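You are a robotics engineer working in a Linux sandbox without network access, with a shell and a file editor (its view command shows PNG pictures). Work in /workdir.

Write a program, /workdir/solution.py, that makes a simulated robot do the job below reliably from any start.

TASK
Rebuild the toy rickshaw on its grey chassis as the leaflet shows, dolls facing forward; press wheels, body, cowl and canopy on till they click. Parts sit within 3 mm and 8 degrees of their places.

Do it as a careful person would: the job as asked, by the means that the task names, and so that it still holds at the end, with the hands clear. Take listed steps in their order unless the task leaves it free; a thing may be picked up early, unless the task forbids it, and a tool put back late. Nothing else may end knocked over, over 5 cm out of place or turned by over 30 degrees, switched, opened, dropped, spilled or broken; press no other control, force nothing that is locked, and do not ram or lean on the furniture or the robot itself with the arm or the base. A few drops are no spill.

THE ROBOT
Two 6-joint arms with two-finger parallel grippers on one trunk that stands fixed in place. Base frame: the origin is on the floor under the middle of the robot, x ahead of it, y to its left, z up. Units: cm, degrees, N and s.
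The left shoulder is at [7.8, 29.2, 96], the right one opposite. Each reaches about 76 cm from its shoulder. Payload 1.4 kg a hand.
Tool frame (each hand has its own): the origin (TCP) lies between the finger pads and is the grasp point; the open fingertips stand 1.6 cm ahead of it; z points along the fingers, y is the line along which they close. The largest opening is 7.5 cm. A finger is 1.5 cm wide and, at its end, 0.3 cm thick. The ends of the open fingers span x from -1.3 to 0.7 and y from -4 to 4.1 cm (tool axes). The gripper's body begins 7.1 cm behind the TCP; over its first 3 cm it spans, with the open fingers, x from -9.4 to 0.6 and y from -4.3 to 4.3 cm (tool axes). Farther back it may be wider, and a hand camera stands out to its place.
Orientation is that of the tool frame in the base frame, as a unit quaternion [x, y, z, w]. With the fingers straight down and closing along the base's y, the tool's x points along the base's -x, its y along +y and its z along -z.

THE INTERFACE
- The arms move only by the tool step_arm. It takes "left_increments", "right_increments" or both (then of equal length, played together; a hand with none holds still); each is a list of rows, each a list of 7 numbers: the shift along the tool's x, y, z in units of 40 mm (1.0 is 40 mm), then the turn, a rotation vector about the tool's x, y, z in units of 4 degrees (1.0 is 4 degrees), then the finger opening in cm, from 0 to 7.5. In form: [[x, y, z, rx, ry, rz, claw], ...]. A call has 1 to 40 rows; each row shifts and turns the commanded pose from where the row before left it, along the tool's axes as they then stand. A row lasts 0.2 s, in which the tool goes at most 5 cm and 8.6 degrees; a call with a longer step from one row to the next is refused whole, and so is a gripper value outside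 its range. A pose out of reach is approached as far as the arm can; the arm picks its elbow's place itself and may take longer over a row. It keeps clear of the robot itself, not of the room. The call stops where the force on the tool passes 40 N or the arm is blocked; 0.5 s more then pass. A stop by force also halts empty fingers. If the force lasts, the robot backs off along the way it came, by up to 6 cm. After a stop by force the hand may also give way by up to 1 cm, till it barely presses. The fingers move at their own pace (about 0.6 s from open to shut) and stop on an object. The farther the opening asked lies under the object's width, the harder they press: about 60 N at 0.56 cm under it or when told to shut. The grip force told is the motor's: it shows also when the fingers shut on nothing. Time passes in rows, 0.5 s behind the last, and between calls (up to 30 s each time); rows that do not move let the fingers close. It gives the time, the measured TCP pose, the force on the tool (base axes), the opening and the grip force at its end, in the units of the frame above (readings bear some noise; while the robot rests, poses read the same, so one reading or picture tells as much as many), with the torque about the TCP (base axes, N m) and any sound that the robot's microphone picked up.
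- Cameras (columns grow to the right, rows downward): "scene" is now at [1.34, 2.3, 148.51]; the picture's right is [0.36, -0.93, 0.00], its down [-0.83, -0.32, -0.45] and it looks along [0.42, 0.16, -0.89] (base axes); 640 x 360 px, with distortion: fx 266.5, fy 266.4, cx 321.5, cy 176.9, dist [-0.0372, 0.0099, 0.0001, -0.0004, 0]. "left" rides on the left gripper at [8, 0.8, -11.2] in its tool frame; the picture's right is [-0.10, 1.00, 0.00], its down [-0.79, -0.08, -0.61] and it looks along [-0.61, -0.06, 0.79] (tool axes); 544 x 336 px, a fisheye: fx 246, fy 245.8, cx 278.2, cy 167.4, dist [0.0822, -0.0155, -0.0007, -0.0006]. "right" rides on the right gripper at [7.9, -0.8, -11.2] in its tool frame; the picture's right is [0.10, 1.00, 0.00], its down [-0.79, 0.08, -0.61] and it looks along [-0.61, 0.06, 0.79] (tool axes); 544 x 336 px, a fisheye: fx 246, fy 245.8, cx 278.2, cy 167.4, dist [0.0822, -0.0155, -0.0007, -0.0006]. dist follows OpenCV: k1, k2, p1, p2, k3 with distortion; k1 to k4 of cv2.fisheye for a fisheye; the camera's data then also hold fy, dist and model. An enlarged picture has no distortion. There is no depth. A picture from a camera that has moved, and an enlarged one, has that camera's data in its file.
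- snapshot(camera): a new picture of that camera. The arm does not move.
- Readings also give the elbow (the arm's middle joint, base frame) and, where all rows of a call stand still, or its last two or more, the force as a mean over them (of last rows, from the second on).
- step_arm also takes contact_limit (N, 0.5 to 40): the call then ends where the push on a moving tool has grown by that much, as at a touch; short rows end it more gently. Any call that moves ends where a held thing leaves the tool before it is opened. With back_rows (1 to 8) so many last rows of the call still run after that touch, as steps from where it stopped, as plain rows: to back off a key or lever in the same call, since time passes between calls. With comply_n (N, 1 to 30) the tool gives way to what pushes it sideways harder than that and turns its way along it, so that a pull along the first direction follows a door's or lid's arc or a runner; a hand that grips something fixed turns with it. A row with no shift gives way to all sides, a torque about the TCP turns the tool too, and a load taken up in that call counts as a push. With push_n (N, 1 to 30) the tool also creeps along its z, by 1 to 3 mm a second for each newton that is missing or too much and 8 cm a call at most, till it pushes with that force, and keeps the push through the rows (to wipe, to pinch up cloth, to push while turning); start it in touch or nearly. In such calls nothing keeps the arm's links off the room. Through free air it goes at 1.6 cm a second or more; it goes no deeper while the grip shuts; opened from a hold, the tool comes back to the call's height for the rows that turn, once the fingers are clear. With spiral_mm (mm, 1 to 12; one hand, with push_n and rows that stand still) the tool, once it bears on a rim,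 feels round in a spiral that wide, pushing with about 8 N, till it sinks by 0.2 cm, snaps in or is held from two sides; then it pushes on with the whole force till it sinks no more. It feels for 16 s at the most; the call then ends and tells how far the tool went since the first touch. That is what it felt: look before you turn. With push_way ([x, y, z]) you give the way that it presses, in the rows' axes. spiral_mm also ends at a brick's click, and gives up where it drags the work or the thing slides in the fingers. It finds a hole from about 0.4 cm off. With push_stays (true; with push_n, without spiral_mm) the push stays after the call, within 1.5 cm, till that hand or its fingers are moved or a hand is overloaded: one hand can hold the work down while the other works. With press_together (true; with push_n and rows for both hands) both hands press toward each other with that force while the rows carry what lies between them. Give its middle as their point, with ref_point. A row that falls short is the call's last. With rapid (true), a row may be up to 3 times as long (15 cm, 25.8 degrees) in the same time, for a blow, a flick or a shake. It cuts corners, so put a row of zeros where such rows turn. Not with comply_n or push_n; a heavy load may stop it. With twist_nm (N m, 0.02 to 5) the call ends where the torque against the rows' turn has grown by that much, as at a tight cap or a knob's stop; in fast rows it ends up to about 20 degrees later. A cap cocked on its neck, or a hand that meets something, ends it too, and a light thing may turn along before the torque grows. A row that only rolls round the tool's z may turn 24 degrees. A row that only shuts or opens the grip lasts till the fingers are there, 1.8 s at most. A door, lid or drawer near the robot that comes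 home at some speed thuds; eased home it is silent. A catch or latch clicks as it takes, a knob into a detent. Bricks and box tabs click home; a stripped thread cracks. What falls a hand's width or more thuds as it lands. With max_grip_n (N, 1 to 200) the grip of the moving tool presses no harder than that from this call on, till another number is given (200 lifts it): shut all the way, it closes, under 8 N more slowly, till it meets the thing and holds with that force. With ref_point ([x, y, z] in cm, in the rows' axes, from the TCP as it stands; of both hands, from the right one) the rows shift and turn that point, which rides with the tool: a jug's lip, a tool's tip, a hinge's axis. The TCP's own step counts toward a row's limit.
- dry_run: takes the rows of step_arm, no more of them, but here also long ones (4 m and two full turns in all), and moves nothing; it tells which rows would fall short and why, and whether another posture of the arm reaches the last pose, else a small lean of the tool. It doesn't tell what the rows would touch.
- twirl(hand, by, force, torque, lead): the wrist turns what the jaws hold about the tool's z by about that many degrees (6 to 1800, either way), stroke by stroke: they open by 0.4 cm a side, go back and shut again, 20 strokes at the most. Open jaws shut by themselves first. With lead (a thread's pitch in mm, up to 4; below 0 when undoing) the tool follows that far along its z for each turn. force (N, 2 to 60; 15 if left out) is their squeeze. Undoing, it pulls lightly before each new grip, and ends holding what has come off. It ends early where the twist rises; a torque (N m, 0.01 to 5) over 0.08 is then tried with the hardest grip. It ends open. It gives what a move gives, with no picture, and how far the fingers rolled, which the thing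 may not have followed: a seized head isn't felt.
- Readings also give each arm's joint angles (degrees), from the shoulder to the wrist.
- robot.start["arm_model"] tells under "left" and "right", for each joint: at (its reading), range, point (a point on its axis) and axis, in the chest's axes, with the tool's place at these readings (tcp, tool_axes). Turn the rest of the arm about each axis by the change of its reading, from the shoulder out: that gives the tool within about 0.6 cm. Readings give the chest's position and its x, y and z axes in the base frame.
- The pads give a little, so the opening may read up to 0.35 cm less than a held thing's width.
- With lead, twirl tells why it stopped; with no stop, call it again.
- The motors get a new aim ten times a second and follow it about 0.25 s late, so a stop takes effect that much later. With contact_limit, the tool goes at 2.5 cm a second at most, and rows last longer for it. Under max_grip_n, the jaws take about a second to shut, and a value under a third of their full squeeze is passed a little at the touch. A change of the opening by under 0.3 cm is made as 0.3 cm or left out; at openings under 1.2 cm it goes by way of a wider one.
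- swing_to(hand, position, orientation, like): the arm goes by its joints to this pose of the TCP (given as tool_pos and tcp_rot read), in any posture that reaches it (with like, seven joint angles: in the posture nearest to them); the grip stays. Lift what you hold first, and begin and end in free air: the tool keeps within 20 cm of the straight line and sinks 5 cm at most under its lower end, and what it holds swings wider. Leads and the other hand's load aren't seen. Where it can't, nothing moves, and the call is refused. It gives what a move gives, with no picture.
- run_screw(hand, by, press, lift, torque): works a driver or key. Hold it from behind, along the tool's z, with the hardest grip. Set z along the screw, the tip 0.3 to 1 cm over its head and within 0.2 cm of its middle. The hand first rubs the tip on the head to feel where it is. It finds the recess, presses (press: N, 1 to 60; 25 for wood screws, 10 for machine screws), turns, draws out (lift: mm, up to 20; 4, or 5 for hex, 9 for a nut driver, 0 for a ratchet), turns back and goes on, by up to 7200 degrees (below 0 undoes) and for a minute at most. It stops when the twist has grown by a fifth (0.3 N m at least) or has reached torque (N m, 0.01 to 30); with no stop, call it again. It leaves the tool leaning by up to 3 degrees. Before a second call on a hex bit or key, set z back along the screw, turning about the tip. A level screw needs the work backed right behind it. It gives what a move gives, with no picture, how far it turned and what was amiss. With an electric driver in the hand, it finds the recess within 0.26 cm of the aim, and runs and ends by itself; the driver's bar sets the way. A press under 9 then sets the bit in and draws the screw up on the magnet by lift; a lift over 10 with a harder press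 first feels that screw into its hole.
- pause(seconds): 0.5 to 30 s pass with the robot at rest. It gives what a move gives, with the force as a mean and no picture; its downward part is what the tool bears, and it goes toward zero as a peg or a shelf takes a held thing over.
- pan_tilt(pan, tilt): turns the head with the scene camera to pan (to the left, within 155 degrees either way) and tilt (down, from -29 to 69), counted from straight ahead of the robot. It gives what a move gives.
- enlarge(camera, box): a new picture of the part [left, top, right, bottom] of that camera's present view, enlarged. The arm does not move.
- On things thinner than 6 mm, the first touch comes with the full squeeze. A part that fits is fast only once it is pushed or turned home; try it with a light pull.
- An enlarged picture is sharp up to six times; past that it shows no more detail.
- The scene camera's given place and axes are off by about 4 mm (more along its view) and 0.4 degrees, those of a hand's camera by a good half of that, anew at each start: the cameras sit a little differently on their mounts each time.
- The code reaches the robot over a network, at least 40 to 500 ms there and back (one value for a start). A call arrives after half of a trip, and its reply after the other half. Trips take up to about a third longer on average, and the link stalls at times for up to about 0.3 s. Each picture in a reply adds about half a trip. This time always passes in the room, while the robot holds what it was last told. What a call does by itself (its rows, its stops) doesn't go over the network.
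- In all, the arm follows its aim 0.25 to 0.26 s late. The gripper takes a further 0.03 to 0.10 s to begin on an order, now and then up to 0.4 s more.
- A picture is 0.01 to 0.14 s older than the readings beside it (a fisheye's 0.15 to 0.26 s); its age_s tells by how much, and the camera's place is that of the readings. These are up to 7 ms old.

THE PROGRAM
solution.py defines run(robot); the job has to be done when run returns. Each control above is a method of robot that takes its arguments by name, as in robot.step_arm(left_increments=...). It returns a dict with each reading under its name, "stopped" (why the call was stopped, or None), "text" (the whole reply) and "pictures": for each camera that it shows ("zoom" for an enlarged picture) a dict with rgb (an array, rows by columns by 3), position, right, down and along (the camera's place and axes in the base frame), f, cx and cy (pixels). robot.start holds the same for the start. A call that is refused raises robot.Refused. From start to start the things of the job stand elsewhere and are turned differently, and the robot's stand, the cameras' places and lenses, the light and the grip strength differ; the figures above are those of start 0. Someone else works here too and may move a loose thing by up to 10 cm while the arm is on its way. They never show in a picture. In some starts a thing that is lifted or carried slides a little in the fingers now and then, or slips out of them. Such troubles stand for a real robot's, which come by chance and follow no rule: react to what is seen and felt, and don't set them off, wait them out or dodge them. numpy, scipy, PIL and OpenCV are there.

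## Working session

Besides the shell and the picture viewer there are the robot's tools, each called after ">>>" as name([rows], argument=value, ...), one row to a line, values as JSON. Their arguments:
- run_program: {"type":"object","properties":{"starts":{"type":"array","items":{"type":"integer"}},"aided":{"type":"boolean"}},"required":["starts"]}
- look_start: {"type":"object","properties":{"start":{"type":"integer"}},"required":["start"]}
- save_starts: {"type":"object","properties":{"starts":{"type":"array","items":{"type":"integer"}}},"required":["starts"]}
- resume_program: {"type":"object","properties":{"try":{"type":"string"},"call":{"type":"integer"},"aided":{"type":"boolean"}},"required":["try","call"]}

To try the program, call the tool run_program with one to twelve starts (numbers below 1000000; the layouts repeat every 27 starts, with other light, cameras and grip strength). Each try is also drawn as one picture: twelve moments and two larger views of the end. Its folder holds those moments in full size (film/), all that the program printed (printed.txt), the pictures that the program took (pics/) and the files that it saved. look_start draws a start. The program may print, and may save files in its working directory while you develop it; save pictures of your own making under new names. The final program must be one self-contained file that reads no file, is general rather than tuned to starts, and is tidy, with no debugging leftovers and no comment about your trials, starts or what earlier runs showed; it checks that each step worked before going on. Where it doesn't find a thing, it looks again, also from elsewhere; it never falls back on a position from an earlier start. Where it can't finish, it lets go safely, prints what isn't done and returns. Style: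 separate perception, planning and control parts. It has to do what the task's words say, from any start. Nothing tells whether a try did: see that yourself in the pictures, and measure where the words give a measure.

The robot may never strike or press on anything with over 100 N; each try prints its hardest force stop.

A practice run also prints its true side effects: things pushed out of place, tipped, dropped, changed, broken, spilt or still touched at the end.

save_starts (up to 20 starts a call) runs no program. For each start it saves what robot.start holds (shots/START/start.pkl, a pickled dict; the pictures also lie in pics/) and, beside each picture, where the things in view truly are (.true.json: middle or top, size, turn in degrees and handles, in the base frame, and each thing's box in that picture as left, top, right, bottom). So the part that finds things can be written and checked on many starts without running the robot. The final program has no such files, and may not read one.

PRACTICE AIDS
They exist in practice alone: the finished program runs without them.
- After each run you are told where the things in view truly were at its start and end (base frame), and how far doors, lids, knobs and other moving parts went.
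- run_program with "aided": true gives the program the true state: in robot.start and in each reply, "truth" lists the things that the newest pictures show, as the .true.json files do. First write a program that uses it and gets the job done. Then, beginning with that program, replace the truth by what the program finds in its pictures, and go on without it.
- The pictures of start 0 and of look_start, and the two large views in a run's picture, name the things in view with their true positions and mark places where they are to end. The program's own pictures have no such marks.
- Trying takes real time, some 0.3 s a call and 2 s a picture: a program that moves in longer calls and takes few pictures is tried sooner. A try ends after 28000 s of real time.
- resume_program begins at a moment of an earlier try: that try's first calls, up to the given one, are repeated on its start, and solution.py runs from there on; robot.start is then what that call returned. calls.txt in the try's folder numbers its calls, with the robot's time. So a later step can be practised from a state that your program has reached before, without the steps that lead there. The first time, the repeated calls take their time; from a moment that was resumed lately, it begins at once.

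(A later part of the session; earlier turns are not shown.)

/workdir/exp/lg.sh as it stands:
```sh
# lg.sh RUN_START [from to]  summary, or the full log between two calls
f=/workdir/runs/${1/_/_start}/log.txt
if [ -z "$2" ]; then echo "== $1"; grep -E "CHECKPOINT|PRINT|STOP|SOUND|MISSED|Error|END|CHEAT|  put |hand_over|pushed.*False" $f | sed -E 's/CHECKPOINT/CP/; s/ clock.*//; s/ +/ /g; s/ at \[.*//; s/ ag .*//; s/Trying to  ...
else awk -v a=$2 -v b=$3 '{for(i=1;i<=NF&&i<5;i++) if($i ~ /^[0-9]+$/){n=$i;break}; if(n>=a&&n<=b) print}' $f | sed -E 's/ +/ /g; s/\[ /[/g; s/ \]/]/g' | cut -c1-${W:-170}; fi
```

```bash
cd /workdir && bash exp/lg.sh 017_13 532 700 | head -150
```

```text
 see 532 r chassis ag 0.90 ext 44 sur 1.1 [-0.03 0.04 -0.03 0.11 -0.04 -0.01]
 see 532 r bench ag 0.91 ext 6 sur 0.3 [0.01 0.01 -0.01 0.24 0. 0.36]
 see 532 r seat ag 1.00 ext 3 sur 1.2 [0.31 -0.1 -0.01 0.38 -1.84 0.]
 SEATED 532 bench seen [0. -0.03 0.02 -0.35 -0.16 0.17] truth ([32.2, 9.9, 79.1], -43.0, 0) ([36.4, 6.0, 76.0], -43.0, 0) rel [2.26 -0.01 2.08]
CHECKPOINT mount_the_handlebar call 532 clock 571.9 cpu 41
 take 532 handlebar right w 3.4 at [0.12 0. 0.57] z [0. 0. -1.] x [1. 0. 0.] 
 see 534 r handlebar ag 0.78 0.78 0.78 0.86 ext 9 sur 1.5 [0.25 0.29 0.09 2.49 -1.35 -0.29]
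 see 536 r handlebar ag 0.84 0.84 0.84 0.90 ext 10 sur 0.8 [0.08 -0. 0.01 0.55 -0.28 -0.19]
 grip 540 right 0 -> 3.31 54.3 [0.1 0. 2.5]
 see 542 r handlebar ag 0.99 ext 8 sur 0.9 [0.13 -0.01 0.02 -0.05 -1.17 0.38]
 view 545 left True [38.68 24.95 84.34]
 see 546 l chassis ag 0.86 ext 79 sur 2.5 [0.1 -0.08 0.03 -0.01 -0.73 -0.71]
 see 546 l seat ag 0.98 ext 8 sur 0.7 [-0.01 0.08 -0.01 -0.29 -0.45 -0.17]
 see 546 l bench ag 0.97 ext 6 sur 0.5 [0.01 -0. 0. -0.08 -0. -0.07]
 see 548 r chassis ag 0.56 0.62 0.55 0.57 ext 32 sur 2.4 [-0.34 0.14 -0.06 0.12 0.13 -0.08]
 see 548 r handlebar ag 0.93 ext 8 sur 0.4 [0.03 -0. 0.04 -0.05 -0.58 0.01]
 see 549 l chassis ag 0.86 ext 40 sur 1.1 [-0. -0. 0.02 -0.09 -0.07 -0.07]
 see 549 l handlebar ag 0.53 0.86 ext 7 sur 0.8 [0.18 0.05 -0.12 -0.7 0.82 -0.12]
 see 551 r chassis ag 0.97 ext 29 sur 1.1 [0.07 -0.01 -0.01 -0.14 0.19 -0.04]
 see 551 r handlebar ag 0.96 ext 8 sur 1.8 [-0.11 0. 0.06 0.1 0.26 0.09]
 see 552 l chassis ag 0.84 0.84 0.85 0.85 ext 41 sur 2.9 [0.1 -0.02 0.05 -0.25 -0.43 0.12]
 see 552 l handlebar ag 0.45 0.96 ext 8 sur 0.6 [-0.14 -0.05 -0.02 -0.23 1.31 0.27]
 see 557 r chassis ag 0.66 0.64 0.68 0.68 ext 29 sur 1.8 [-0.15 -0.02 -0.02 -0.07 0.1 -0.05]
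 see 557 r handlebar ag 0.98 ext 8 sur 0.7 [0.05 -0.01 0. -0.08 -0.08 0.1]
 see 558 l chassis ag 0.85 ext 39 sur 1.0 [-0.04 -0.01 0.02 -0.2 0.14 -0.03]
 see 558 l handlebar ag 0.50 0.92 ext 7 sur 0.6 [0.22 0.04 -0.02 -0.18 -0.81 -0.24]
 push 560 handlebar off [-0. -0.02 1.02 0.06 0.12 0.09]
 561 [-0.06 0.05 0.81 0.08 0.12 -0.01] F [-0.04 -0.71 -0.5]
 562 [0. 0.09 0.59 -0.09 -0.08 -0.01] F [-0.34 -1.12 -0.2]
 563 [-0.08 0.14 0.4 -0.12 0.02 -0.01] F [0.14 -1.63 0.4]
 564 [-0.07 0.18 0.27 -0.12 0.02 -0.] F [0.41 -1.79 -0.2]
 565 [-0.11 0.15 0.2 -0.12 0.02 -0.] F [0.91 -1.6 0.09]
 566 [-0.15 0.17 0.05 -0.22 -0.03 -0.] F [-0.25 -0.91 1.]
 567 [-0.12 0.19 0.01 -0.34 -0.32 -0.11] F [0.38 -1.85 5.]
 568 [-0.21 0.26 0.12 -1.02 -0.47 -0.27] F [0.09 -2.76 1.1]
 pushed 568 True
 grip 570 right 4.4 -> 4.43 0.1 [0.2 0.3 -0.1]
 see 572 r chassis ag 0.60 0.64 0.59 0.57 ext 39 sur 3.4 [0.03 -0.1 0.1 -0.28 -0.89 -1.21]
 see 572 r handlebar ag 0.93 ext 9 sur 1.7 [-0.05 -0.18 0.09 -0.92 -0.15 1.15]
 see 572 r seat ag 0.49 0.94 ext 11 sur 1.6 [0.2 -0.04 0.03 -0.27 -0.4 -0.49]
 see 572 r bench hidden ag 0.00 ext 0 sur 0.0 [-0. 0. 0. -0. -0. 0.]
 see 573 l chassis ag 0.83 0.82 0.83 0.82 ext 38 sur 1.4 [0.1 -0.03 -0.04 -0.06 0.04 0.15]
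 see 573 l handlebar ag 0.69 0.82 0.96 ext 8 sur 2.4 [0.22 -0.14 -0.1 2.7 0.04 -3.52]
 see 573 l seat ag 0.99 ext 7 sur 0.3 [-0.03 -0. -0.01 0.18 0.09 0.04]
 see 573 l bench hidden ag 0.00 ext 0 sur 0.0 [-0. 0. 0. -0. -0. -0.]
 SEATED 573 handlebar seen [-0.05 -0.05 0.12 0.62 -0.47 -2.37] truth ([38.8, 3.4, 79.4], 136.0, 0) ([36.3, 5.9, 76.0], -44.0, 0) rel [11.14 -0.06 3.95]
CHECKPOINT mount_the_driver call 573 clock 616.8 cpu 45
 take 573 driver right w 1.78 at [0.18 -0.11 0.78] z [0.39 -0.23 -0.89] x [-0.77 0.45 -0.45] 
 see 575 r driver ag 0.92 ext 15 sur 1.5 [-0.2 -0.02 -0.15 0.02 0.16 0.15]
 see 577 r driver ag 0.97 ext 14 sur 1.6 [0.09 0.16 -0.02 -0. 0.02 0.18]
 grip 581 right 0 -> 1.66 54.0 [0. 0.3 0.2]
 see 583 r driver ag 0.95 ext 12 sur 1.1 [0.04 -0.01 0.09 -0.15 0.17 0.32]
 put 583 driver right w 1.75 at [0.08 -0.05 0.65] z [0.39 -0.23 -0.89] x [-0.77 0.45 -0.46] [31. -2. 74.]
 see 585 r driver ag 0.92 ext 12 sur 0.3 [-0.01 0.01 0.01 -0.06 0.14 -0.07]
 grip 591 right 2.75 -> 2.77 0.1 [1.1 1. 1.]
 see 593 r driver ag 0.97 ext 18 sur 0.7 [-0.09 0.01 -0.02 0.11 -0.37 -0.1]
 take 593 driver right w 1.78 at [-0.15 0. 0.75] z [-0.31 0. -0.95] x [0.95 -0. -0.31] 
 see 595 r driver ag 0.93 ext 18 sur 0.4 [0. 0.05 -0.02 0.08 -0.11 0.35]
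 see 597 r driver ag 0.93 ext 18 sur 1.4 [-0.1 0.04 0.03 0.03 0.05 0.08]
 grip 599 right 0 -> 1.66 54.4 [-0.8 1.1 1.6]
 see 601 r driver ag 0.95 ext 14 sur 0.9 [-0.08 -0.01 0.02 0.31 0.18 0.48]
 view 604 left True [19.54 22.1 90.03]
 see 605 l chassis ag 0.83 0.84 0.83 0.84 ext 88 sur 3.1 [-0.14 -0.25 -0.01 -0.78 0.82 -0.59]
 see 605 l seat ag 0.78 0.80 0.87 ext 5 sur 1.2 [-0.06 0.03 -0.05 -0.23 0.53 -0.76]
 see 605 l bench ag 0.93 ext 7 sur 0.5 [0.02 0.01 0.04 -0.01 0.03 -0.02]
 see 605 l handlebar ag 0.80 0.80 0.80 0.92 ext 11 sur 1.0 [0.92 0.16 0.24 -0.02 -0.01 1.7]
 see 607 r chassis ag 0.81 0.84 0.84 0.84 ext 41 sur 1.8 [0.13 0.1 -0.09 -0.13 -0.17 -0.24]
 see 607 r seat MISSED ag 0.55 0.52 0.53 0.44 ext 4 sur 0.4 [-0. -0. -0. 0. -0. 0.]
 see 607 r driver ag 0.93 ext 14 sur 0.3 [-0.02 -0. -0.02 0.03 -0.29 -0.06]
 see 608 l chassis ag 0.88 ext 26 sur 0.6 [-0.02 0.08 -0.13 0.11 0.32 0.13]
 see 608 l seat ag 0.95 ext 5 sur 0.6 [-0.11 -0.01 0.02 -0.14 0.4 0.16]
 see 608 l driver ag 0.82 0.79 0.87 0.87 ext 13 sur 0.4 [0.03 0.02 -0.02 -0.03 -0.03 0.05]
 see 610 r chassis ag 0.82 0.82 0.82 0.82 ext 37 sur 1.1 [0.05 0.02 -0.03 -0.06 -0.02 -0.05]
 see 610 r seat MISSED ag 0.52 0.50 0.46 0.36 ext 3 sur 0.5 [0. 0. 0. 0. 0. 0.]
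 see 610 r driver ag 0.93 ext 12 sur 0.3 [-0. 0. -0. -0.01 0.03 -0.06]
 see 611 l chassis ag 0.97 ext 25 sur 0.4 [0. 0. -0.01 0.03 0. -0.01]
 see 611 l seat ag 0.91 ext 4 sur 1.5 [-0.06 -0.01 -0. 0.08 -0.05 0.22]
 see 611 l driver ag 0.81 0.81 0.81 0.84 ext 12 sur 0.4 [-0.01 0.01 -0. -0.05 0.06 -0.01]
 see 616 r chassis ag 0.77 0.81 0.82 0.80 ext 35 sur 2.4 [0.09 -0.07 -0.09 -0.23 -0.17 0.08]
 see 616 r seat MISSED ag 0.36 0.49 0.49 0.45 ext 4 sur 0.6 [-0. 0. -0. 0. -0. 0.]
 see 616 r driver ag 0.91 ext 12 sur 0.2 [-0. 0. -0. -0. 0.02 -0.03]
 see 617 l chassis ag 0.97 ext 25 sur 0.3 [0.01 0. -0. 0.02 -0.01 -0.01]
 see 617 l seat ag 0.58 0.88 ext 4 sur 1.0 [-0.13 0.05 -0.03 0.01 0.19 0.04]
 see 617 l driver ag 0.85 ext 12 sur 1.3 [0.03 -0.02 0.07 -0. -0.06 -0.1]
 push 621 driver off [0. 0.02 0.91 0.17 0.18 0.18]
 622 [0.56 -0.21 0.17 -0.34 -1.15 -0.03] F [1.17 -1.81 -10.73]
 623 [0.66 -0.1 0.04 -0.2 -1.21 -0.05] F [0.23 -0.28 -4.3]
 624 [0.61 -0.12 -0.01 -0.09 -1.17 -0.07] F [0.49 -0.64 0.29]
 625 [0.62 -0.14 -0.07 -0.05 -1.27 -0.08] F [0.97 -1.04 2.79]
 626 [0.63 -0.15 -0.1 -0.05 -1.27 -0.08] F [0.76 0.01 3.1]
 627 [0.83 -0.18 -0.11 0.21 -1.82 0.07] F [-1. -1.12 -0.02]
 pushed 627 True
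 grip 629 right 2.2 -> 2.23 0.1 [0.3 -0.2 -1.]
 see 631 r chassis ag 0.81 0.81 0.82 0.81 ext 36 sur 0.9 [0.1 0.03 0.05 -0.03 0.03 -0.17]
 see 631 r seat ag 0.60 0.65 0.62 0.61 ext 4 sur 1.0 [0.15 -0.02 -0.05 0.03 -0.19 0.06]
 see 631 r driver ag 0.77 0.80 0.80 0.80 ext 11 sur 2.9 [-0.27 0.12 0.24 -0.31 -0.63 0.01]
 see 631 r bench ag 0.74 0.80 0.82 0.84 ext 8 sur 1.2 [0. 0.07 -0.01 0.51 0.16 -0.12]
 see 631 r handlebar ag 0.74 0.76 0.71 0.90 ext 10 sur 2.9 [-1.06 0.01 0.21 0.79 -2.02 -14.33]
 see 632 l chassis ag 0.70 0.92 ext 27 sur 4.8 [0.23 0.27 0.01 0.13 0.05 1.74]
 see 632 l seat ag 0.99 ext 4 sur 1.1 [-0. 0.03 0.03 -0.11 0.04 -0.]
 see 632 l driver ag 0.73 0.81 0.80 0.82 ext 15 sur 3.4 [-0.03 0.14 -0.28 0.97 1.08 -1.66]
 see 632 l bench ag 0.92 ext 7 sur 0.7 [0.18 -0.1 0.07 -0.59 0.1 0.25]
 see 632 l handlebar ag 0.93 ext 4 sur 1.2 [0.13 -0.11 -0.21 -1.66 -0.64 -0.54]
 SEATED 632 driver seen [0.41 0.05 0.13 0.78 -2.02 -1.73] truth ([37.7, 5.1, 80.2], -80.0, 0) ([36.8, 5.8, 76.0], -43.0, 0) rel [8.75 0.1 3.16]
PRINT 632 Trying to mount the driver: the driver does not sit right
CHECKPOINT mount_the_handlebar call 632 clock 692.6 cpu 56
 take 632 handlebar left w 3.4 at [0.12 0. 0.57] z [0. 0. -1.] x [1. 0. 0.] 
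 see 635 l handlebar ag 0.88 ext 8 sur 1.4 [0.16 0.37 0.06 0.1 0.03 -0.61]
 see 635 l chassis ag 0.85 0.82 0.98 ext 40 sur 2.7 [0.29 -0.31 -0.13 0.04 -0.08 0.23]
 see 635 l seat ag 0.95 ext 4 sur 0.7 [0.01 0.03 -0. 0.13 -0.2 0.53]
 see 635 l driver ag 0.90 ext 9 sur 1.9 [-0.4 0.16 0.06 -0.42 0.21 0.33]
 see 637 l handlebar ag 0.84 0.92 0.92 0.91 ext 8 sur 1.3 [0.11 0.12 0.02 0.21 0.74 -0.39]
 grip 641 left 0 -> 3.31 54.3 [-0.2 -0.9 -0.7]
 see 643 l handlebar ag 0.98 ext 8 sur 1.1 [-0.07 0.01 0.08 0.32 1.07 0.7]
 view 645 right True [38.78 -18.76 84.35]
 see 646 r chassis ag 0.80 0.81 0.80 0.80 ext 82 sur 2.3 [-0.03 0.18 -0.22 0.46 -1.02 0.04]
 see 646 r seat ag 0.95 ext 4 sur 0.2 [-0. 0. 0.01 0.02 -0.07 0.02]
 see 646 r driver ag 0.88 ext 16 sur 2.0 [0.03 -0.02 -0.2 -0.1 1.32 0.16]
 see 646 r bench ag 0.95 ext 4 sur 0.4 [0.01 0.02 0.01 0.14 -0.17 -0.1]
 see 648 l chassis ag 0.56 0.65 0.65 0.87 ext 31 sur 2.0 [0.17 -0.14 0.07 -0.04 0.18 0.57]
 see 648 l handlebar ag 0.99 ext 8 sur 0.4 [0.03 0. 0.03 0.1 0.21 0.09]
 see 649 r chassis ag 0.83 0.83 0.83 0.82 ext 48 sur 0.7 [-0.16 0.09 -0.01 -0.12 -0.15 -0.23]
 see 649 r handlebar ag 0.83 0.83 0.86 0.87 ext 7 sur 0.7 [-0.04 -0.03 -0.02 0.07 0.03 0.13]
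 see 651 l chassis ag 0.96 ext 28 sur 0.8 [-0.05 0.02 -0.02 -0.02 0.08 -0.]
 see 651 l handlebar ag 0.96 ext 8 sur 0.2 [0. -0. 0.01 0.02 -0.02 0.01]
 see 652 r chassis ag 0.84 0.84 0.83 0.83 ext 50 sur 0.3 [-0.01 0. 0. 0.02 -0.03 0.]
 see 652 r handlebar ag 0.92 ext 6 sur 1.1 [0.01 -0.01 0.05 0.01 0.05 0.05]
 see 657 l chassis ag 0.86 ext 27 sur 0.9 [-0.05 -0.05 -0. -0.1 0.08 -0.01]
 see 657 l handlebar ag 0.98 ext 8 sur 0.3 [0. 0. 0. 0.01 0.02 0.]
 see 658 r chassis ag 0.85 0.85 0.85 0.82 ext 46 sur 0.3 [-0. 0. -0. -0.01 -0. -0.01]
 see 658 r handlebar ag 0.88 ext 7 sur 0.8 [-0.02 -0. -0.03 0. -0.04 0.02]
 push 662 handlebar off [0.08 0. 0.96 -0.08 0.14 -0.21]
 663 [0.07 -0.03 0.79 -0.16 0.35 -0.21] F [0.39 0.62 0.8]
 664 [0.01 -0.08 0.75 -0.16 0.34 -0.09] F [0.3 1.62 0.99]
 665 [-0.03 -0.05 0.56 -0.05 0.39 -0.09] F [0.4 0.9 0.39]
 666 [-0.03 -0.07 0.38 -0.05 0.39 -0.09] F [1.04 0.94 0.69]
 667 [-0.03 -0.01 0.16 -0.05 0.39 -0.09] F [0.92 1.23 0.59]
 668 [-0.01 -0.05 -0.03 -0.05 0.39 -0.09] F [1.58 0.34 0.6]
 669 [-0.02 0.02 -0.07 -0.06 0.39 -0.19] F [-1.61 1.84 6.38]
 670 [-0.05 -0.02 0.05 -0.01 0.28 -0.08] F [2.88 2.18 -0.11]
 pushed 670 True
 grip 672 left 4.4 -> 4.43 0.0 [0.7 0.3 -0.5]
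 see 674 l chassis ag 0.51 0.61 0.55 0.59 ext 38 sur 2.3 [-0.18 -0.11 0.06 -0.18 -1.56 0.01]
 see 674 l handlebar ag 0.86 ext 8 sur 1.5 [-0.13 -0.05 0.11 0.51 -0.32 -0.77]
 see 674 l seat ag 0.51 0.91 ext 9 sur 0.4 [0.23 -0.02 0. 0.04 -0.41 0.57]
 see 674 l driver ag 0.94 ext 8 sur 1.8 [0.07 -0.01 0.05 -0.01 0.97 0.27]
 see 674 l bench hidden ag 0.00 ext 0 sur 0.0 [-0. 0. -0. -0. -0. -0.]
 see 675 r chassis ag 0.80 0.85 0.84 0.83 ext 45 sur 3.2 [0.12 0.08 -0.06 0.23 0.55 -0.01]
 see 675 r handlebar ag 0.73 0.94 ext 8 sur 2.6 [0.05 0.15 -0.1 -0.74 -0.62 -1.19]
 see 675 r seat ag 1.00 ext 4 sur 0.3 [-0.02 -0.01 0.01 -0.02 0.09 0.05]
```

```bash
cd /workdir && cat exp/fake.py exp/fk.sh
```

```text
"""kinematic stand-in for the robot: rows are followed exactly, no pictures"""
import sys,pickle,json,time
sys.path.insert(0,'/workdir/src'); sys.path.insert(0,'/workdir/exp')
from job import *
from scipy.spatial import Delaunay
np.set_printoptions(precision=2,suppress=True,linewidth=200)
NAMES={'rickshaw chassis':'chassis','rear bench':'bench','passenger doll':'passenger','driver seat':'seat','driver doll':'driver','handlebar':'handlebar','toy suitcase':'suitcase',
 'rickshaw wheel':'wheel','rear body':'body','front cowl':'cowl','rickshaw canopy':'canopy','white parts tray':'white','cream parts tray':'cream'}
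def true_pose(t,shape):
    T=shift(*t['centre'])@turn('z',t['yaw'])
    if t['tilt']>60: T=T@turn('y',90)
    return T@shift(*-shape.middle)
def layout(s):
    T={}
    for c in ('left','right','scene'):
        for t in json.load(open(f'/workdir/shots/{s}/pics/000_{c}.true.json'))['things']: T[(t['name'],tuple(t['centre']))]=t
    T=list(T.values()); names=[t['name'] for t in T]; Z=list(layout(0)) if s else T
    def rel(a,b):
        A,B=[[t for t in Z if t['name']==n][0] for n in (a,b)]; mine=[t for t in T if t['name']==b][0]
        c=apply(shift(*mine['centre'])@turn('z',mine['yaw']-B['yaw']),np.array(A['centre'])-B['centre']); T.append(dict(A,centre=c,yaw=A['yaw']+mine['yaw']-B['yaw']))
    if 'cream parts tray' not in names: rel('cream parts tray','rear body')
    if 'white parts tray' not in names: rel('white parts tray','front cowl')
    if names.count('rickshaw wheel')<4:
        T=[t for t in T if t['name']!='rickshaw wheel']; B=[t for t in Z if t['name']=='rear body'][0]; mine=[t for t in T if t['name']=='rear body'][0]
        for A in Z:
            if A['name']=='rickshaw wheel': T.append(dict(A,centre=apply(shift(*mine['centre'])@turn('z',mine['yaw']-B['yaw']),np.array(A['centre'])-B['centre'])))
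    if 'handlebar' not in names: rel('handlebar','front cowl')
    return T
def inform(job,truth,cm=(.15,.15,.05),deg=(.3,.3,2),strip=12):
    rig=job.rig; wheels=list(job.wheels); trays=[]
    for t in truth:
        n=NAMES.get(t['name'])
        if n is None: continue
        th=wheels.pop() if n=='wheel' else job.parts[n] if n in job.parts else Thing(rig,n,TRAY)
        if th.shape is TRAY: trays.append(th)
        th.place(rig.table,inv(rig.table.pose)@true_pose(t,th.shape),spread(cm,deg)); th.found=True
        if n=='white': white=th
    back=max(23.8,*[apply(inv(white.pose),p.middle)[1]+9.65+2 for p in job.parts.values() if p.found and abs(apply(inv(white.pose),p.middle)[0])<18])
    L=Thing(rig,'leaflet',LEAFLET); L.place(rig.table,shift(z=-white.local[2,3])@white.local@shift(0,back,0)@turn('z',90),spread(0,0)); L.found=True
    for t in truth:
        if 'leaflet' in t['name']: L.place(rig.table,shift(*t['centre'][:2],0)@turn('z',t['yaw']+90),spread(0,0))
    rig.belief.tell(None,rig.table,shift(0,0,74),.02,1)
    g=GROUND
    c=np.vstack([apply(t.pose,[(a*20,b,0) for a in(-1,1) for b in(-11-strip,15)])[:,:2] for t in trays]); E=ConvexHull(c).equations
    rig.ground=np.minimum(-(g@E[:,:2].T+E[:,2]).max(-1),g[...,0]-16)
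class Fake:
    def __init__(s,n):
        s.start=pickle.load(open(f'/workdir/shots/{n}/start.pkl','rb')); s.r=dict(s.start); s.Refused=KeyError; s.ch={k:Chain(s.start,k) for k in('left','right')}; s.clock=0; s.n=0; s.pics=0
        s.T={k:s.ch[k].pose(np.array(s.r[k+'_joint angles'])[JOINTS]) for k in s.ch}; s.want=0; s.push=0
    def step_arm(s,**a):
        s.n+=1; s.r['heard']=None
        for k in s.ch:
            rows=a.get(k+'_increments')
            if rows:
                for r in rows:
                    assert norm(np.array(r[:3]))*4<5 and norm(np.array(r[3:6]))*4<8.6 and 0<=r[6]<=7.5
                    s.T[k]=s.T[k]@pose(np.array(r[:3])*4,rot(np.radians(r[3:6])*4))
                    l=s.ch[k].leeway(s.ch[k].inverse(s.T[k]))
                    if l<-1: print('  !! leeway',k,round(l,1),s.ch[k].inverse(s.T[k]))
                h=[h for h in s.rig.hands if h.side==k][0]
                s.r[k+'_width']=r[6] if r[6]>0 else s.r[k+'_width'] if h.load else s.want-.09
                dt=.2*len(rows)+.6
            q=np.zeros(7); q[JOINTS]=s.ch[k].inverse(s.T[k])
            s.r.update({k+'_tool_pos':s.T[k][:3,3],k+'_tcp_rot':Rotation.from_matrix(s.T[k][:3,:3]).as_quat(),k+'_joint angles':q,k+'_contact_force':[0,0,0]})
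        s.clock+=dt; s.r['stopped']=None; return s.r
def fake_job(n,verbose=True,truth=None):
    robot=Fake(n); job=Job(robot); robot.rig=job.rig; inform(job,truth or layout(n)); W=job.worker; job.log=[]
    def measure(hand,things,*a,**k): robot.pics+=1; return [True]*len(things)
    job.eyes.measure=measure
    ci=W.close_in
    def close_in(thing,step): robot.want=step.width; ci(thing,step)
    W.close_in=close_in
    def push_home(thing,seat):
        h=thing.holder; h.move(seat.pose@inv(thing.local)); return True
    W.push_home=push_home
    for k in('take','put','hand_over'):
        def f(thing,step,k=k,g=getattr(W,k)):
            job.log.append(f'{k[0]}{step.hand.side[0].upper()}:{thing.name}')
            if verbose: print('  ',k,thing.name,step.hand.side,'w',step.width,'at',apply(step.grasp,(0,0,1)),'z',step.grasp[:3,2],'x',step.grasp[:3,0],'' if step.place is None else step.place[:3,3])
            return g(thing,step)
        setattr(W,k,f)
    return robot,job
def why(job,th):
    rig=job.rig; G=grasps_of(th.shape); G=G._replace(pose=th.free_spin()@G.pose)
    for h in rig.hands:
        c=visit_costs(h,th.shape,G,th.pose[None])[0]; ok=np.flatnonzero(np.isfinite(c)); print(' ',h.side,'reachable',len(ok),'of',len(c))
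        if not len(ok): continue
        tools=th.pose@G.pose[ok]; sp=arm_spheres(h,tools,h.solve(tools)[0],G.width[ok]+SPARE)
        gaps={o.name:o.shape.gap(o.pose,sp) for o in rig.things if o.found and o is not th}; m=np.min(list(gaps.values()),0)
        for i in np.argsort(-m)[:6]: print('    w',G.width[ok[i]],'z',tools[i,:3,2],'x',tools[i,:3,0],f'c {c[ok[i]]+G.cost[ok[i]]:.1f}',{k:round(float(v[i]),2) for k,v in gaps.items() if v[i]<.7})
if __name__=='__main__':
    for n in map(int,sys.argv[2:]):
        t0=time.time(); robot,job=fake_job(n,sys.argv[1]=='v'); job.choose_site(); err=''
        try:
            for w in WHEELS_AT: job.mount_wheel(w)
            job.station()
            for m in MOUNTS: job.mount(m)
            job.finish()
        except Trouble as e: err='TROUBLE '+str(e)
        print(n,job.rig.site[:2,3],round(heading(job.chassis.pose[:3,0])),f'mem {__import__("resource").getrusage(0).ru_maxrss//1000} cpu {time.time()-t0:.0f} sim {robot.clock:.0f} calls {robot.n} pics {robot.pics}',' '.join(job.log),err,flush=True)
cd /workdir
(OMP_NUM_THREADS=1 python exp/fake.py q 0 1 2 3 4 5 6 7 8 > /tmp/f1.txt 2>&1 &  OMP_NUM_THREADS=1 python exp/fake.py q 9 10 11 12 13 14 15 16 > /tmp/f2.txt 2>&1; wait); cat /tmp/f1.txt /tmp/f2.txt | sed 's/tL:wheel tL:wheel tL:wheel tL:wheel/4W/; s/chassis/ch/g; s/handlebar/hb/g; s/passenger/pas/g; s/suitcase/su/g; s/canopy/can/g; s/driver/drv/g'
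```

```bash
cd /workdir && ls runs/017_start13 | head -30; sed -n '610,630p' runs/017_start13/calls.txt | cut -c1-400; bash exp/lg.sh 017_13 675 720 | head -70
```

```text
calls.txt
film
film.png
log.txt
pics
printed.txt
solution.py
state_0.pkl
state_100.pkl
state_165.pkl
state_2.pkl
state_277.pkl
state_313.pkl
state_324.pkl
state_326.pkl
state_367.pkl
state_368.pkl
state_410.pkl
state_450.pkl
state_452.pkl
state_462.pkl
state_532.pkl
state_573.pkl
state_58.pkl
state_632.pkl
state_675.pkl
state_677.pkl
state_698.pkl
state_702.pkl
state_706.pkl
610 674.3 s enlarge
611 675.0 s enlarge
612 676.2 s step_arm
613 677.0 s step_arm
614 677.9 s step_arm
615 678.8 s step_arm
616 678.9 s enlarge
617 679.6 s enlarge
618 680.7 s step_arm
619 681.6 s step_arm
620 682.4 s step_arm
621 683.3 s step_arm
622 684.1 s step_arm
623 685.0 s step_arm
624 685.8 s step_arm
625 686.7 s step_arm
626 687.5 s step_arm
627 688.4 s step_arm
628 689.2 s step_arm
629 691.1 s step_arm
630 692.6 s step_arm
 see 675 r chassis ag 0.80 0.85 0.84 0.83 ext 45 sur 3.2 [0.12 0.08 -0.06 0.23 0.55 -0.01]
 see 675 r handlebar ag 0.73 0.94 ext 8 sur 2.6 [0.05 0.15 -0.1 -0.74 -0.62 -1.19]
 see 675 r seat ag 1.00 ext 4 sur 0.3 [-0.02 -0.01 0.01 -0.02 0.09 0.05]
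 see 675 r driver ag 0.87 ext 15 sur 0.9 [-0.01 -0. -0.03 -0.08 0.21 -0.05]
 see 675 r bench ag 0.94 ext 3 sur 1.4 [0.04 0.08 0.02 0.03 0.21 -0.93]
 SEATED 675 handlebar seen [-0.17 0.02 0.05 -0.52 -0.03 -1.91] truth ([39.5, 3.6, 79.4], 137.0, 0) ([36.9, 5.9, 76.0], -42.0, 0) rel [11.08 0.03 3.95]
CHECKPOINT mount_the_passenger call 675 clock 741.9 cpu 62
 take 675 passenger left w 1.78 at [0. 0. 0.73] z [0. 0. -1.] x [-1. 0. 0.] 
 see 677 l passenger MISSED ag 0.02 0.02 0.02 0.03 ext 12 sur 0.0 [0. 0. 0. 0. -0. -0.]
PRINT 677 Trying to mount the passenger: the passenger is not where it was
CHECKPOINT mount_the_passenger call 677 clock 747.2 cpu 64
 view 678 left True [53.47 27.2 103.3]
 CHEAT find {'name': 'passenger doll', 'centre': [59.2, 16.5, 76.4], 'size': [1.8, 1.8, 4.0], 'yaw': -85.0, 'tilt': 0, 'foot_top_z': [74.4, 78.4]}
 take 679 passenger left w 1.78 at [0. 0.16 0.31] z [0. 0.31 -0.95] x [0. -0.95 -0.31] 
 see 681 l passenger ag 0.99 ext 16 sur 0.6 [-0.02 -0.06 0.12 -0.48 -1.01 -0.8]
 see 683 l passenger ag 0.97 ext 16 sur 0.8 [-0.03 -0.08 -0.01 0. 0.03 0.09]
 grip 687 left 0 -> 1.69 54.2 [-3.2 0.7 4.1]
 see 689 l passenger ag 0.93 ext 13 sur 0.6 [0. -0.05 -0.01 0.47 0.05 0.65]
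 put 689 passenger left w 1.78 at [-0. 0.23 0.36] z [0. 0.3 -0.95] x [-0.01 -0.95 -0.3] [43. 11. 74.]
 see 692 l passenger ag 0.96 ext 13 sur 0.3 [-0. -0.02 0. -0.06 0.12 0.24]
 STOP 693 stopped in row 2 (left hand): the force on the tool changed by as much as was asked; the commanded pose now lies on the row's line, as far along as th
 grip 696 left 2.78 -> 2.81 0.2 [-0.5 1.1 1.1]
 see 698 l passenger MISSED ag 0.11 0.11 0.23 0.20 ext 17 sur 0.1 [-0. 0. -0. 0. 0. -0.]
PRINT 698 Trying to mount the passenger: the passenger is not where it was put
CHECKPOINT mount_the_passenger call 698 clock 778.6 cpu 67
 view 699 left True [42.41 8.34 103.83]
 CHEAT find {'name': 'passenger doll', 'centre': [43.1, 14.5, 74.9], 'size': [1.8, 1.8, 4.0], 'yaw': 6.0, 'tilt': 93, 'foot_top_z': [73.6, 76.2]}
 take 700 passenger left w 1.78 at [0.46 0. 1.27] z [0.99 0. 0.16] x [0.16 0. -0.99] 
 see 702 l passenger MISSED ag 0.09 0.09 0.12 0.17 ext 17 sur 1.8 [0. 0. 0. -0. -0. -0.]
PRINT 702 Trying to mount the passenger: the passenger is not where it was
CHECKPOINT mount_the_passenger call 702 clock 787.0 cpu 70
 view 703 left True [30.26 14.73 101.]
 CHEAT find {'name': 'passenger doll', 'centre': [43.1, 14.5, 74.9], 'size': [1.8, 1.8, 4.0], 'yaw': 6.0, 'tilt': 93, 'foot_top_z': [73.6, 76.2]}
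 take 704 passenger left w 1.78 at [0.46 0. 1.27] z [0.99 0. 0.16] x [0.16 0. -0.99] 
 see 706 l passenger MISSED ag 0.08 0.10 0.12 0.16 ext 17 sur 0.7 [-0. 0. -0. 0. 0. -0.]
PRINT 706 Trying to mount the passenger: the passenger is not where it was
CHECKPOINT mount_the_passenger call 706 clock 793.7 cpu 73
 view 707 left True [30.57 14.33 100.99]
 CHEAT find {'name': 'passenger doll', 'centre': [43.1, 14.5, 74.9], 'size': [1.8, 1.8, 4.0], 'yaw': 6.0, 'tilt': 93, 'foot_top_z': [73.6, 76.2]}
 take 708 passenger left w 1.78 at [0.46 0. 1.27] z [0.99 0. 0.16] x [0.16 0. -0.99] 
 see 710 l passenger MISSED ag 0.13 0.11 0.11 0.11 ext 16 sur 1.6 [0. -0. 0. -0. 0. -0.]
PRINT 710 Trying to mount the passenger: the passenger is not where it was
CHECKPOINT mount_the_passenger call 710 clock 800.3 cpu 75
 view 711 left True [30.4 14.27 101.1]
 CHEAT find {'name': 'passenger doll', 'centre': [43.1, 14.5, 74.9], 'size': [1.8, 1.8, 4.0], 'yaw': 6.0, 'tilt': 93, 'foot_top_z': [73.6, 76.2]}
 take 712 passenger left w 1.78 at [0.46 0. 1.27] z [0.99 0. 0.16] x [0.16 0. -0.99] 
 see 714 l passenger MISSED ag 0.11 0.11 0.09 0.16 ext 17 sur 1.6 [0. 0. 0. -0. 0. -0.]
PRINT 714 Trying to mount the passenger: the passenger is not where it was
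CHECKPOINT mount_the_passenger call 714 clock 806.8 cpu 78
 view 715 left True [30.24 14.75 101.13]
 CHEAT find {'name': 'passenger doll', 'centre': [43.1, 14.5, 74.9], 'size': [1.8, 1.8, 4.0], 'yaw': 6.0, 'tilt': 93, 'foot_top_z': [73.6, 76.2]}
 take 716 passenger left w 1.78 at [0.46 0. 1.27] z [0.99 0. 0.16] x [0.16 0. -0.99] 
 see 718 l passenger MISSED ag 0.12 0.11 0.10 0.17 ext 16 sur 1.5 [-0. -0. -0. 0. -0. -0.]
PRINT 718 Trying to mount the passenger: the passenger is not where it was
PRINT 720 Not done: mount the passenger, mount the canopy, mount the suitcase
END 720 816.8 81
```

```bash
cd /workdir && K=1.2 C=3 python exp/show.py 017_13 610 611 617r 616r 631 632
```

```text
(no output)
```

View /tmp/a.png

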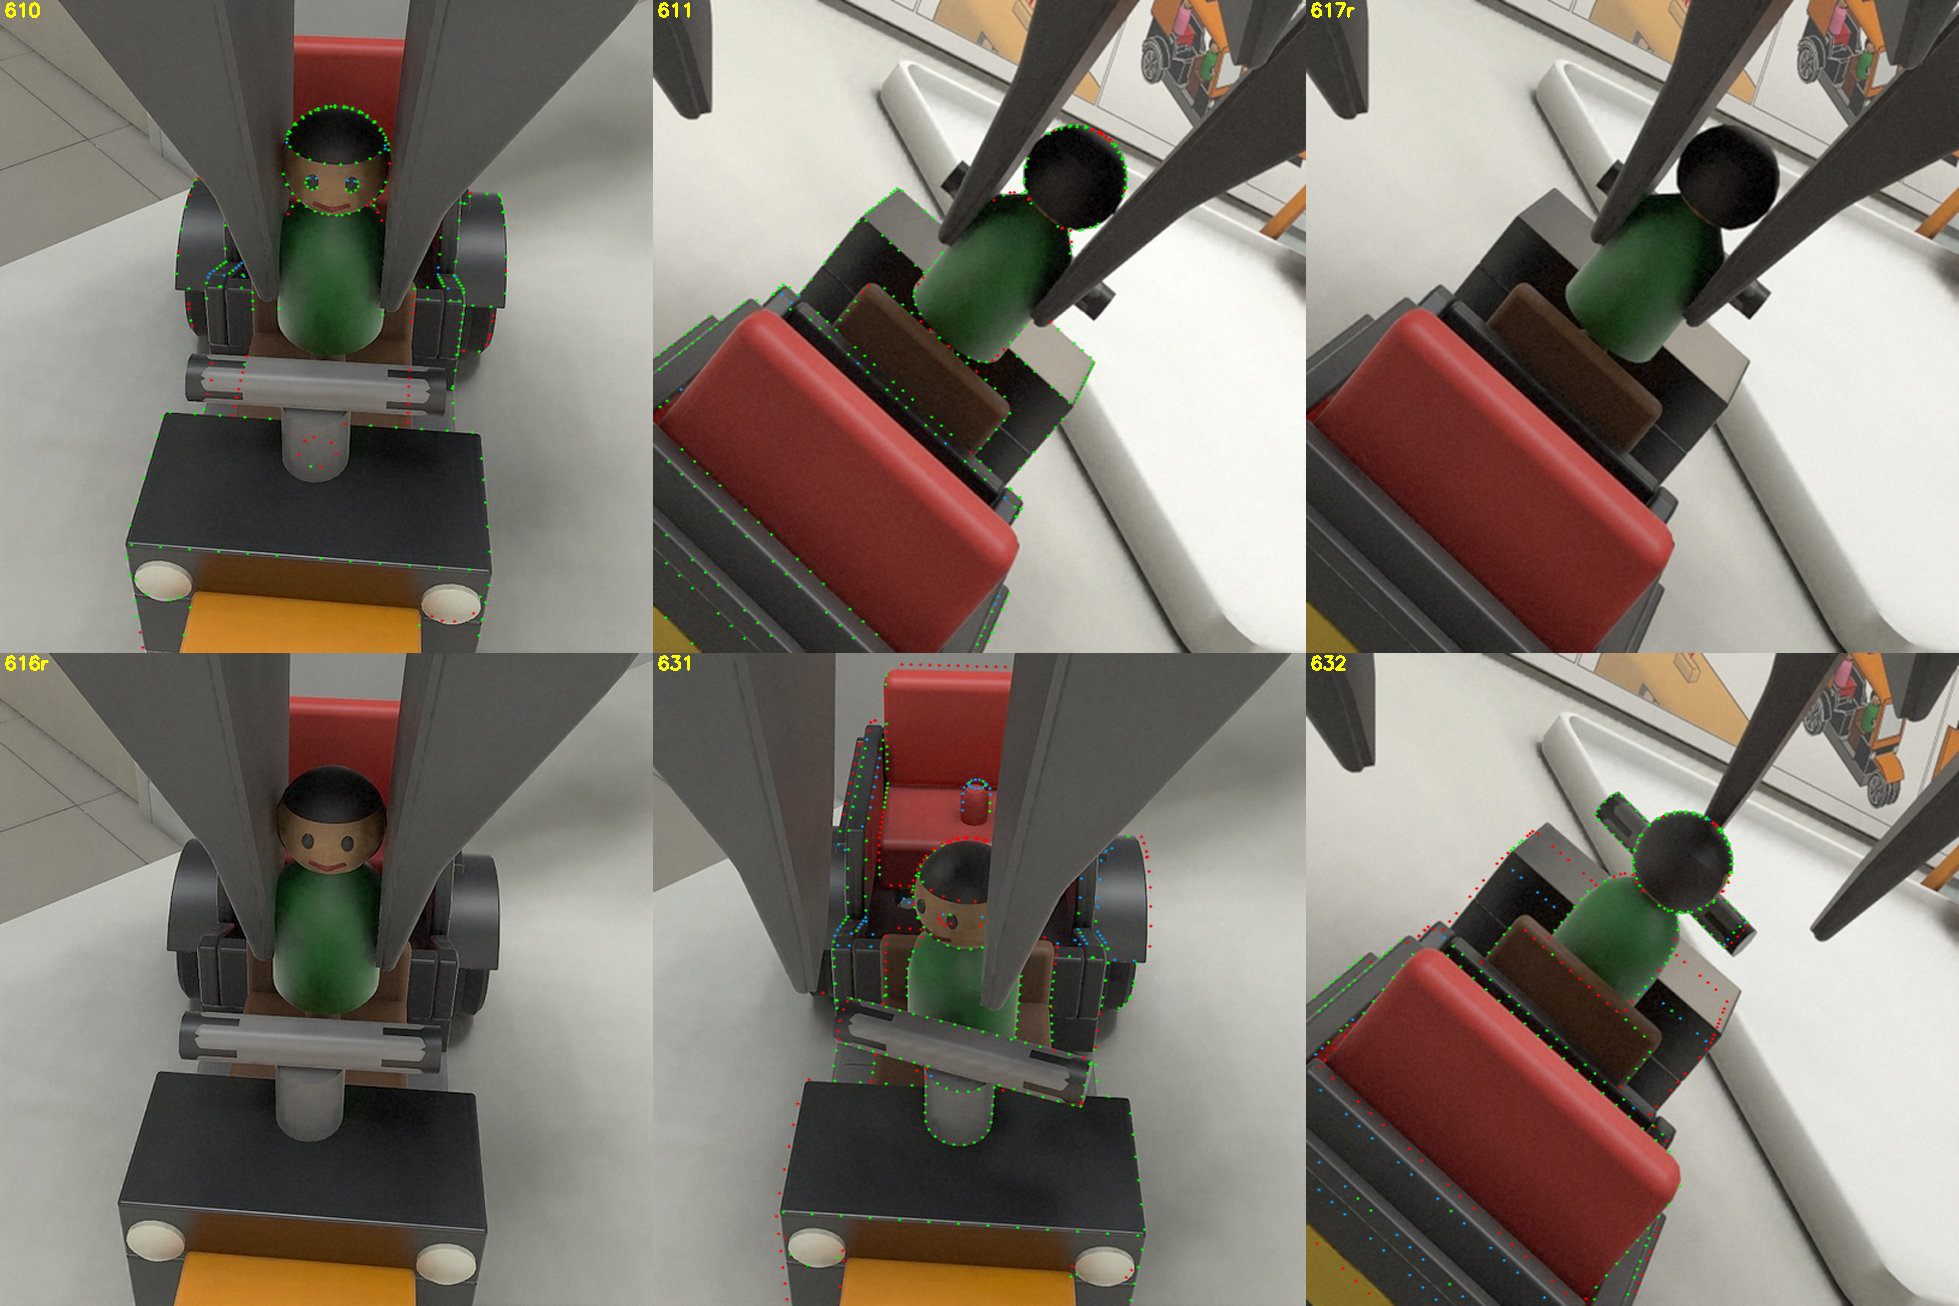

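```bash
cd /workdir && K=1.2 C=3 python exp/show.py 017_13 548 549 557 572 648 674
```

```text
(no output)
```

View /tmp/a.png

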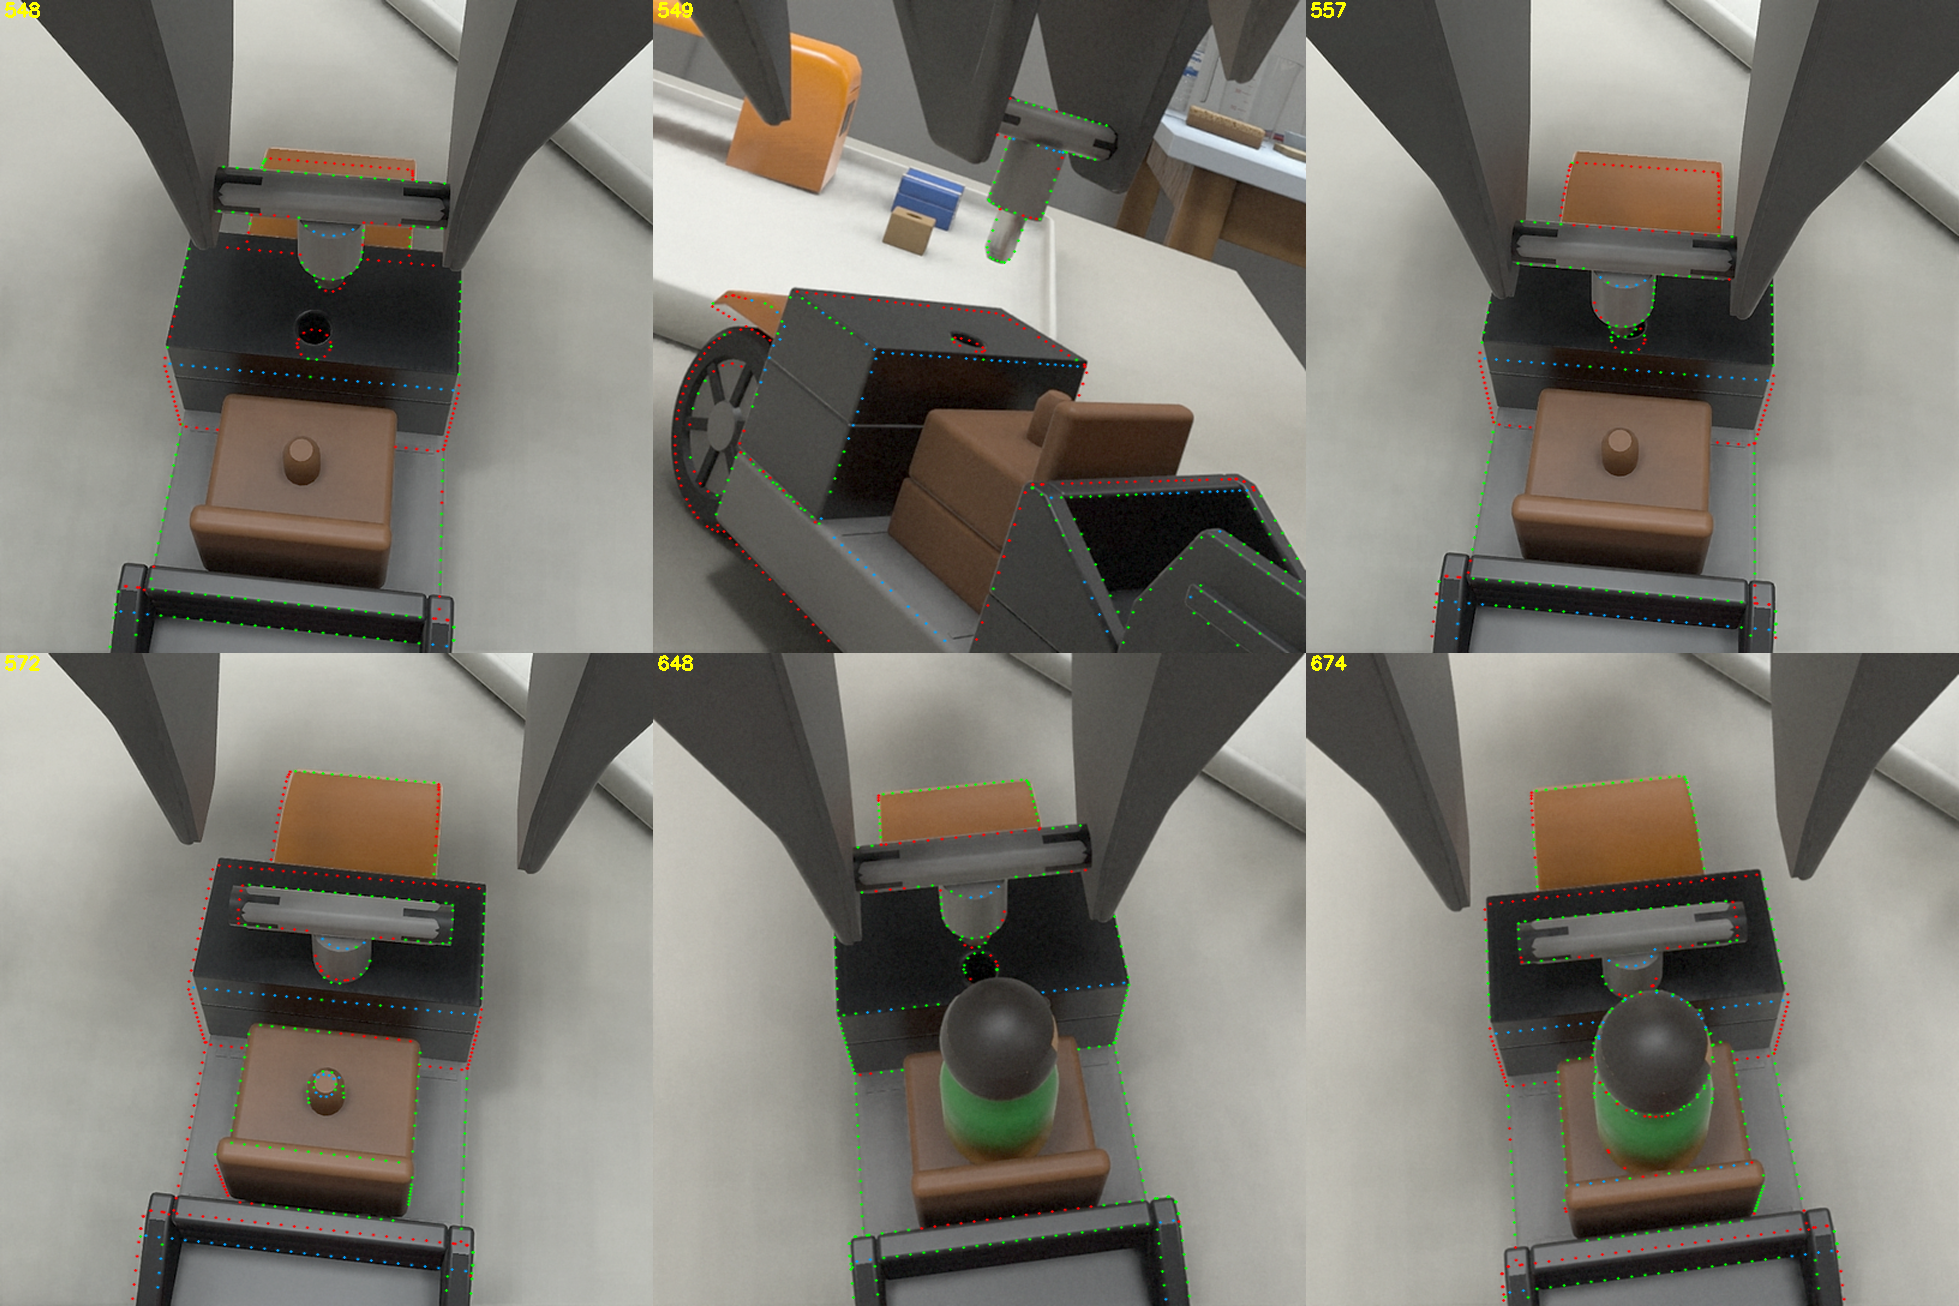

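```bash
cd /workdir && cat exp/t_fit.py; ls runs; ls exp; du -sh runs; df -h /workdir | tail -1
```

```text
"""capture range of Fit on recorded views"""
import sys; sys.path.insert(0,'/workdir/exp')
from refine import *
import importlib.util
sp=importlib.util.spec_from_file_location('old','/tmp/src_old/vision.py'); OLD=importlib.util.module_from_spec(sp); sp.loader.exec_module(OLD)
rnd=np.random.default_rng(1)
cm,deg=float(sys.argv[1]),float(sys.argv[2])
for run,names in (('016_11','chassis wheel body cowl'),('015_11','canopy bench suitcase passenger handlebar')):
  for n in names.split():
    D=collect(run+' '+' '.join(map(str,listing(run,n))),n); sh=shape_of(n); res=[]
    for p,t,others,tag in D:
        ref=Fit(p,sh,t,spread(.15,2,pose(sh.middle)),others)
        if ref.agreement<.6: continue
        for k in range(2):
            m=pose(sh.middle); g=ref.pose@m@twist_pose(rnd.normal(size=6)*np.r_[[cm]*3,np.radians([deg/3,deg/3,deg])])@inv(m); cov=spread(cm,(deg/3,deg/3,deg),m); row=[]
            for F_ in (OLD.Fit,Fit):
                t0=time.time(); f=F_(p,sh,g,cov,others); row+=[f.agreement>ref.agreement-.06,time.time()-t0]
            res.append(row)
    print(n,len(res),np.mean(res,0))
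002_start1
004_start0
005_start0
006_start0
007_start0
008_start0
008_start6
009_start0
010_start0
011_start0
011_start10
011_start3
011_start6
012_start0
012_start6
013_start11
013_start13
013_start7
014_start11
015_start11
016_start11
017_start0
017_start11
017_start13
017_start7
018_start0
019_start0
__pycache__
basic.py
dev.py
fake.py
fk.sh
h.py
harness.py
lg.sh
mont.py
orbit.py
pm.py
refine.py
show.py
t_ekf.py
t_fit.py
t_short.py
under.py
vision_old.py
2.1G	runs
/dev/vda        252G  3.6G   78G   5% /
```

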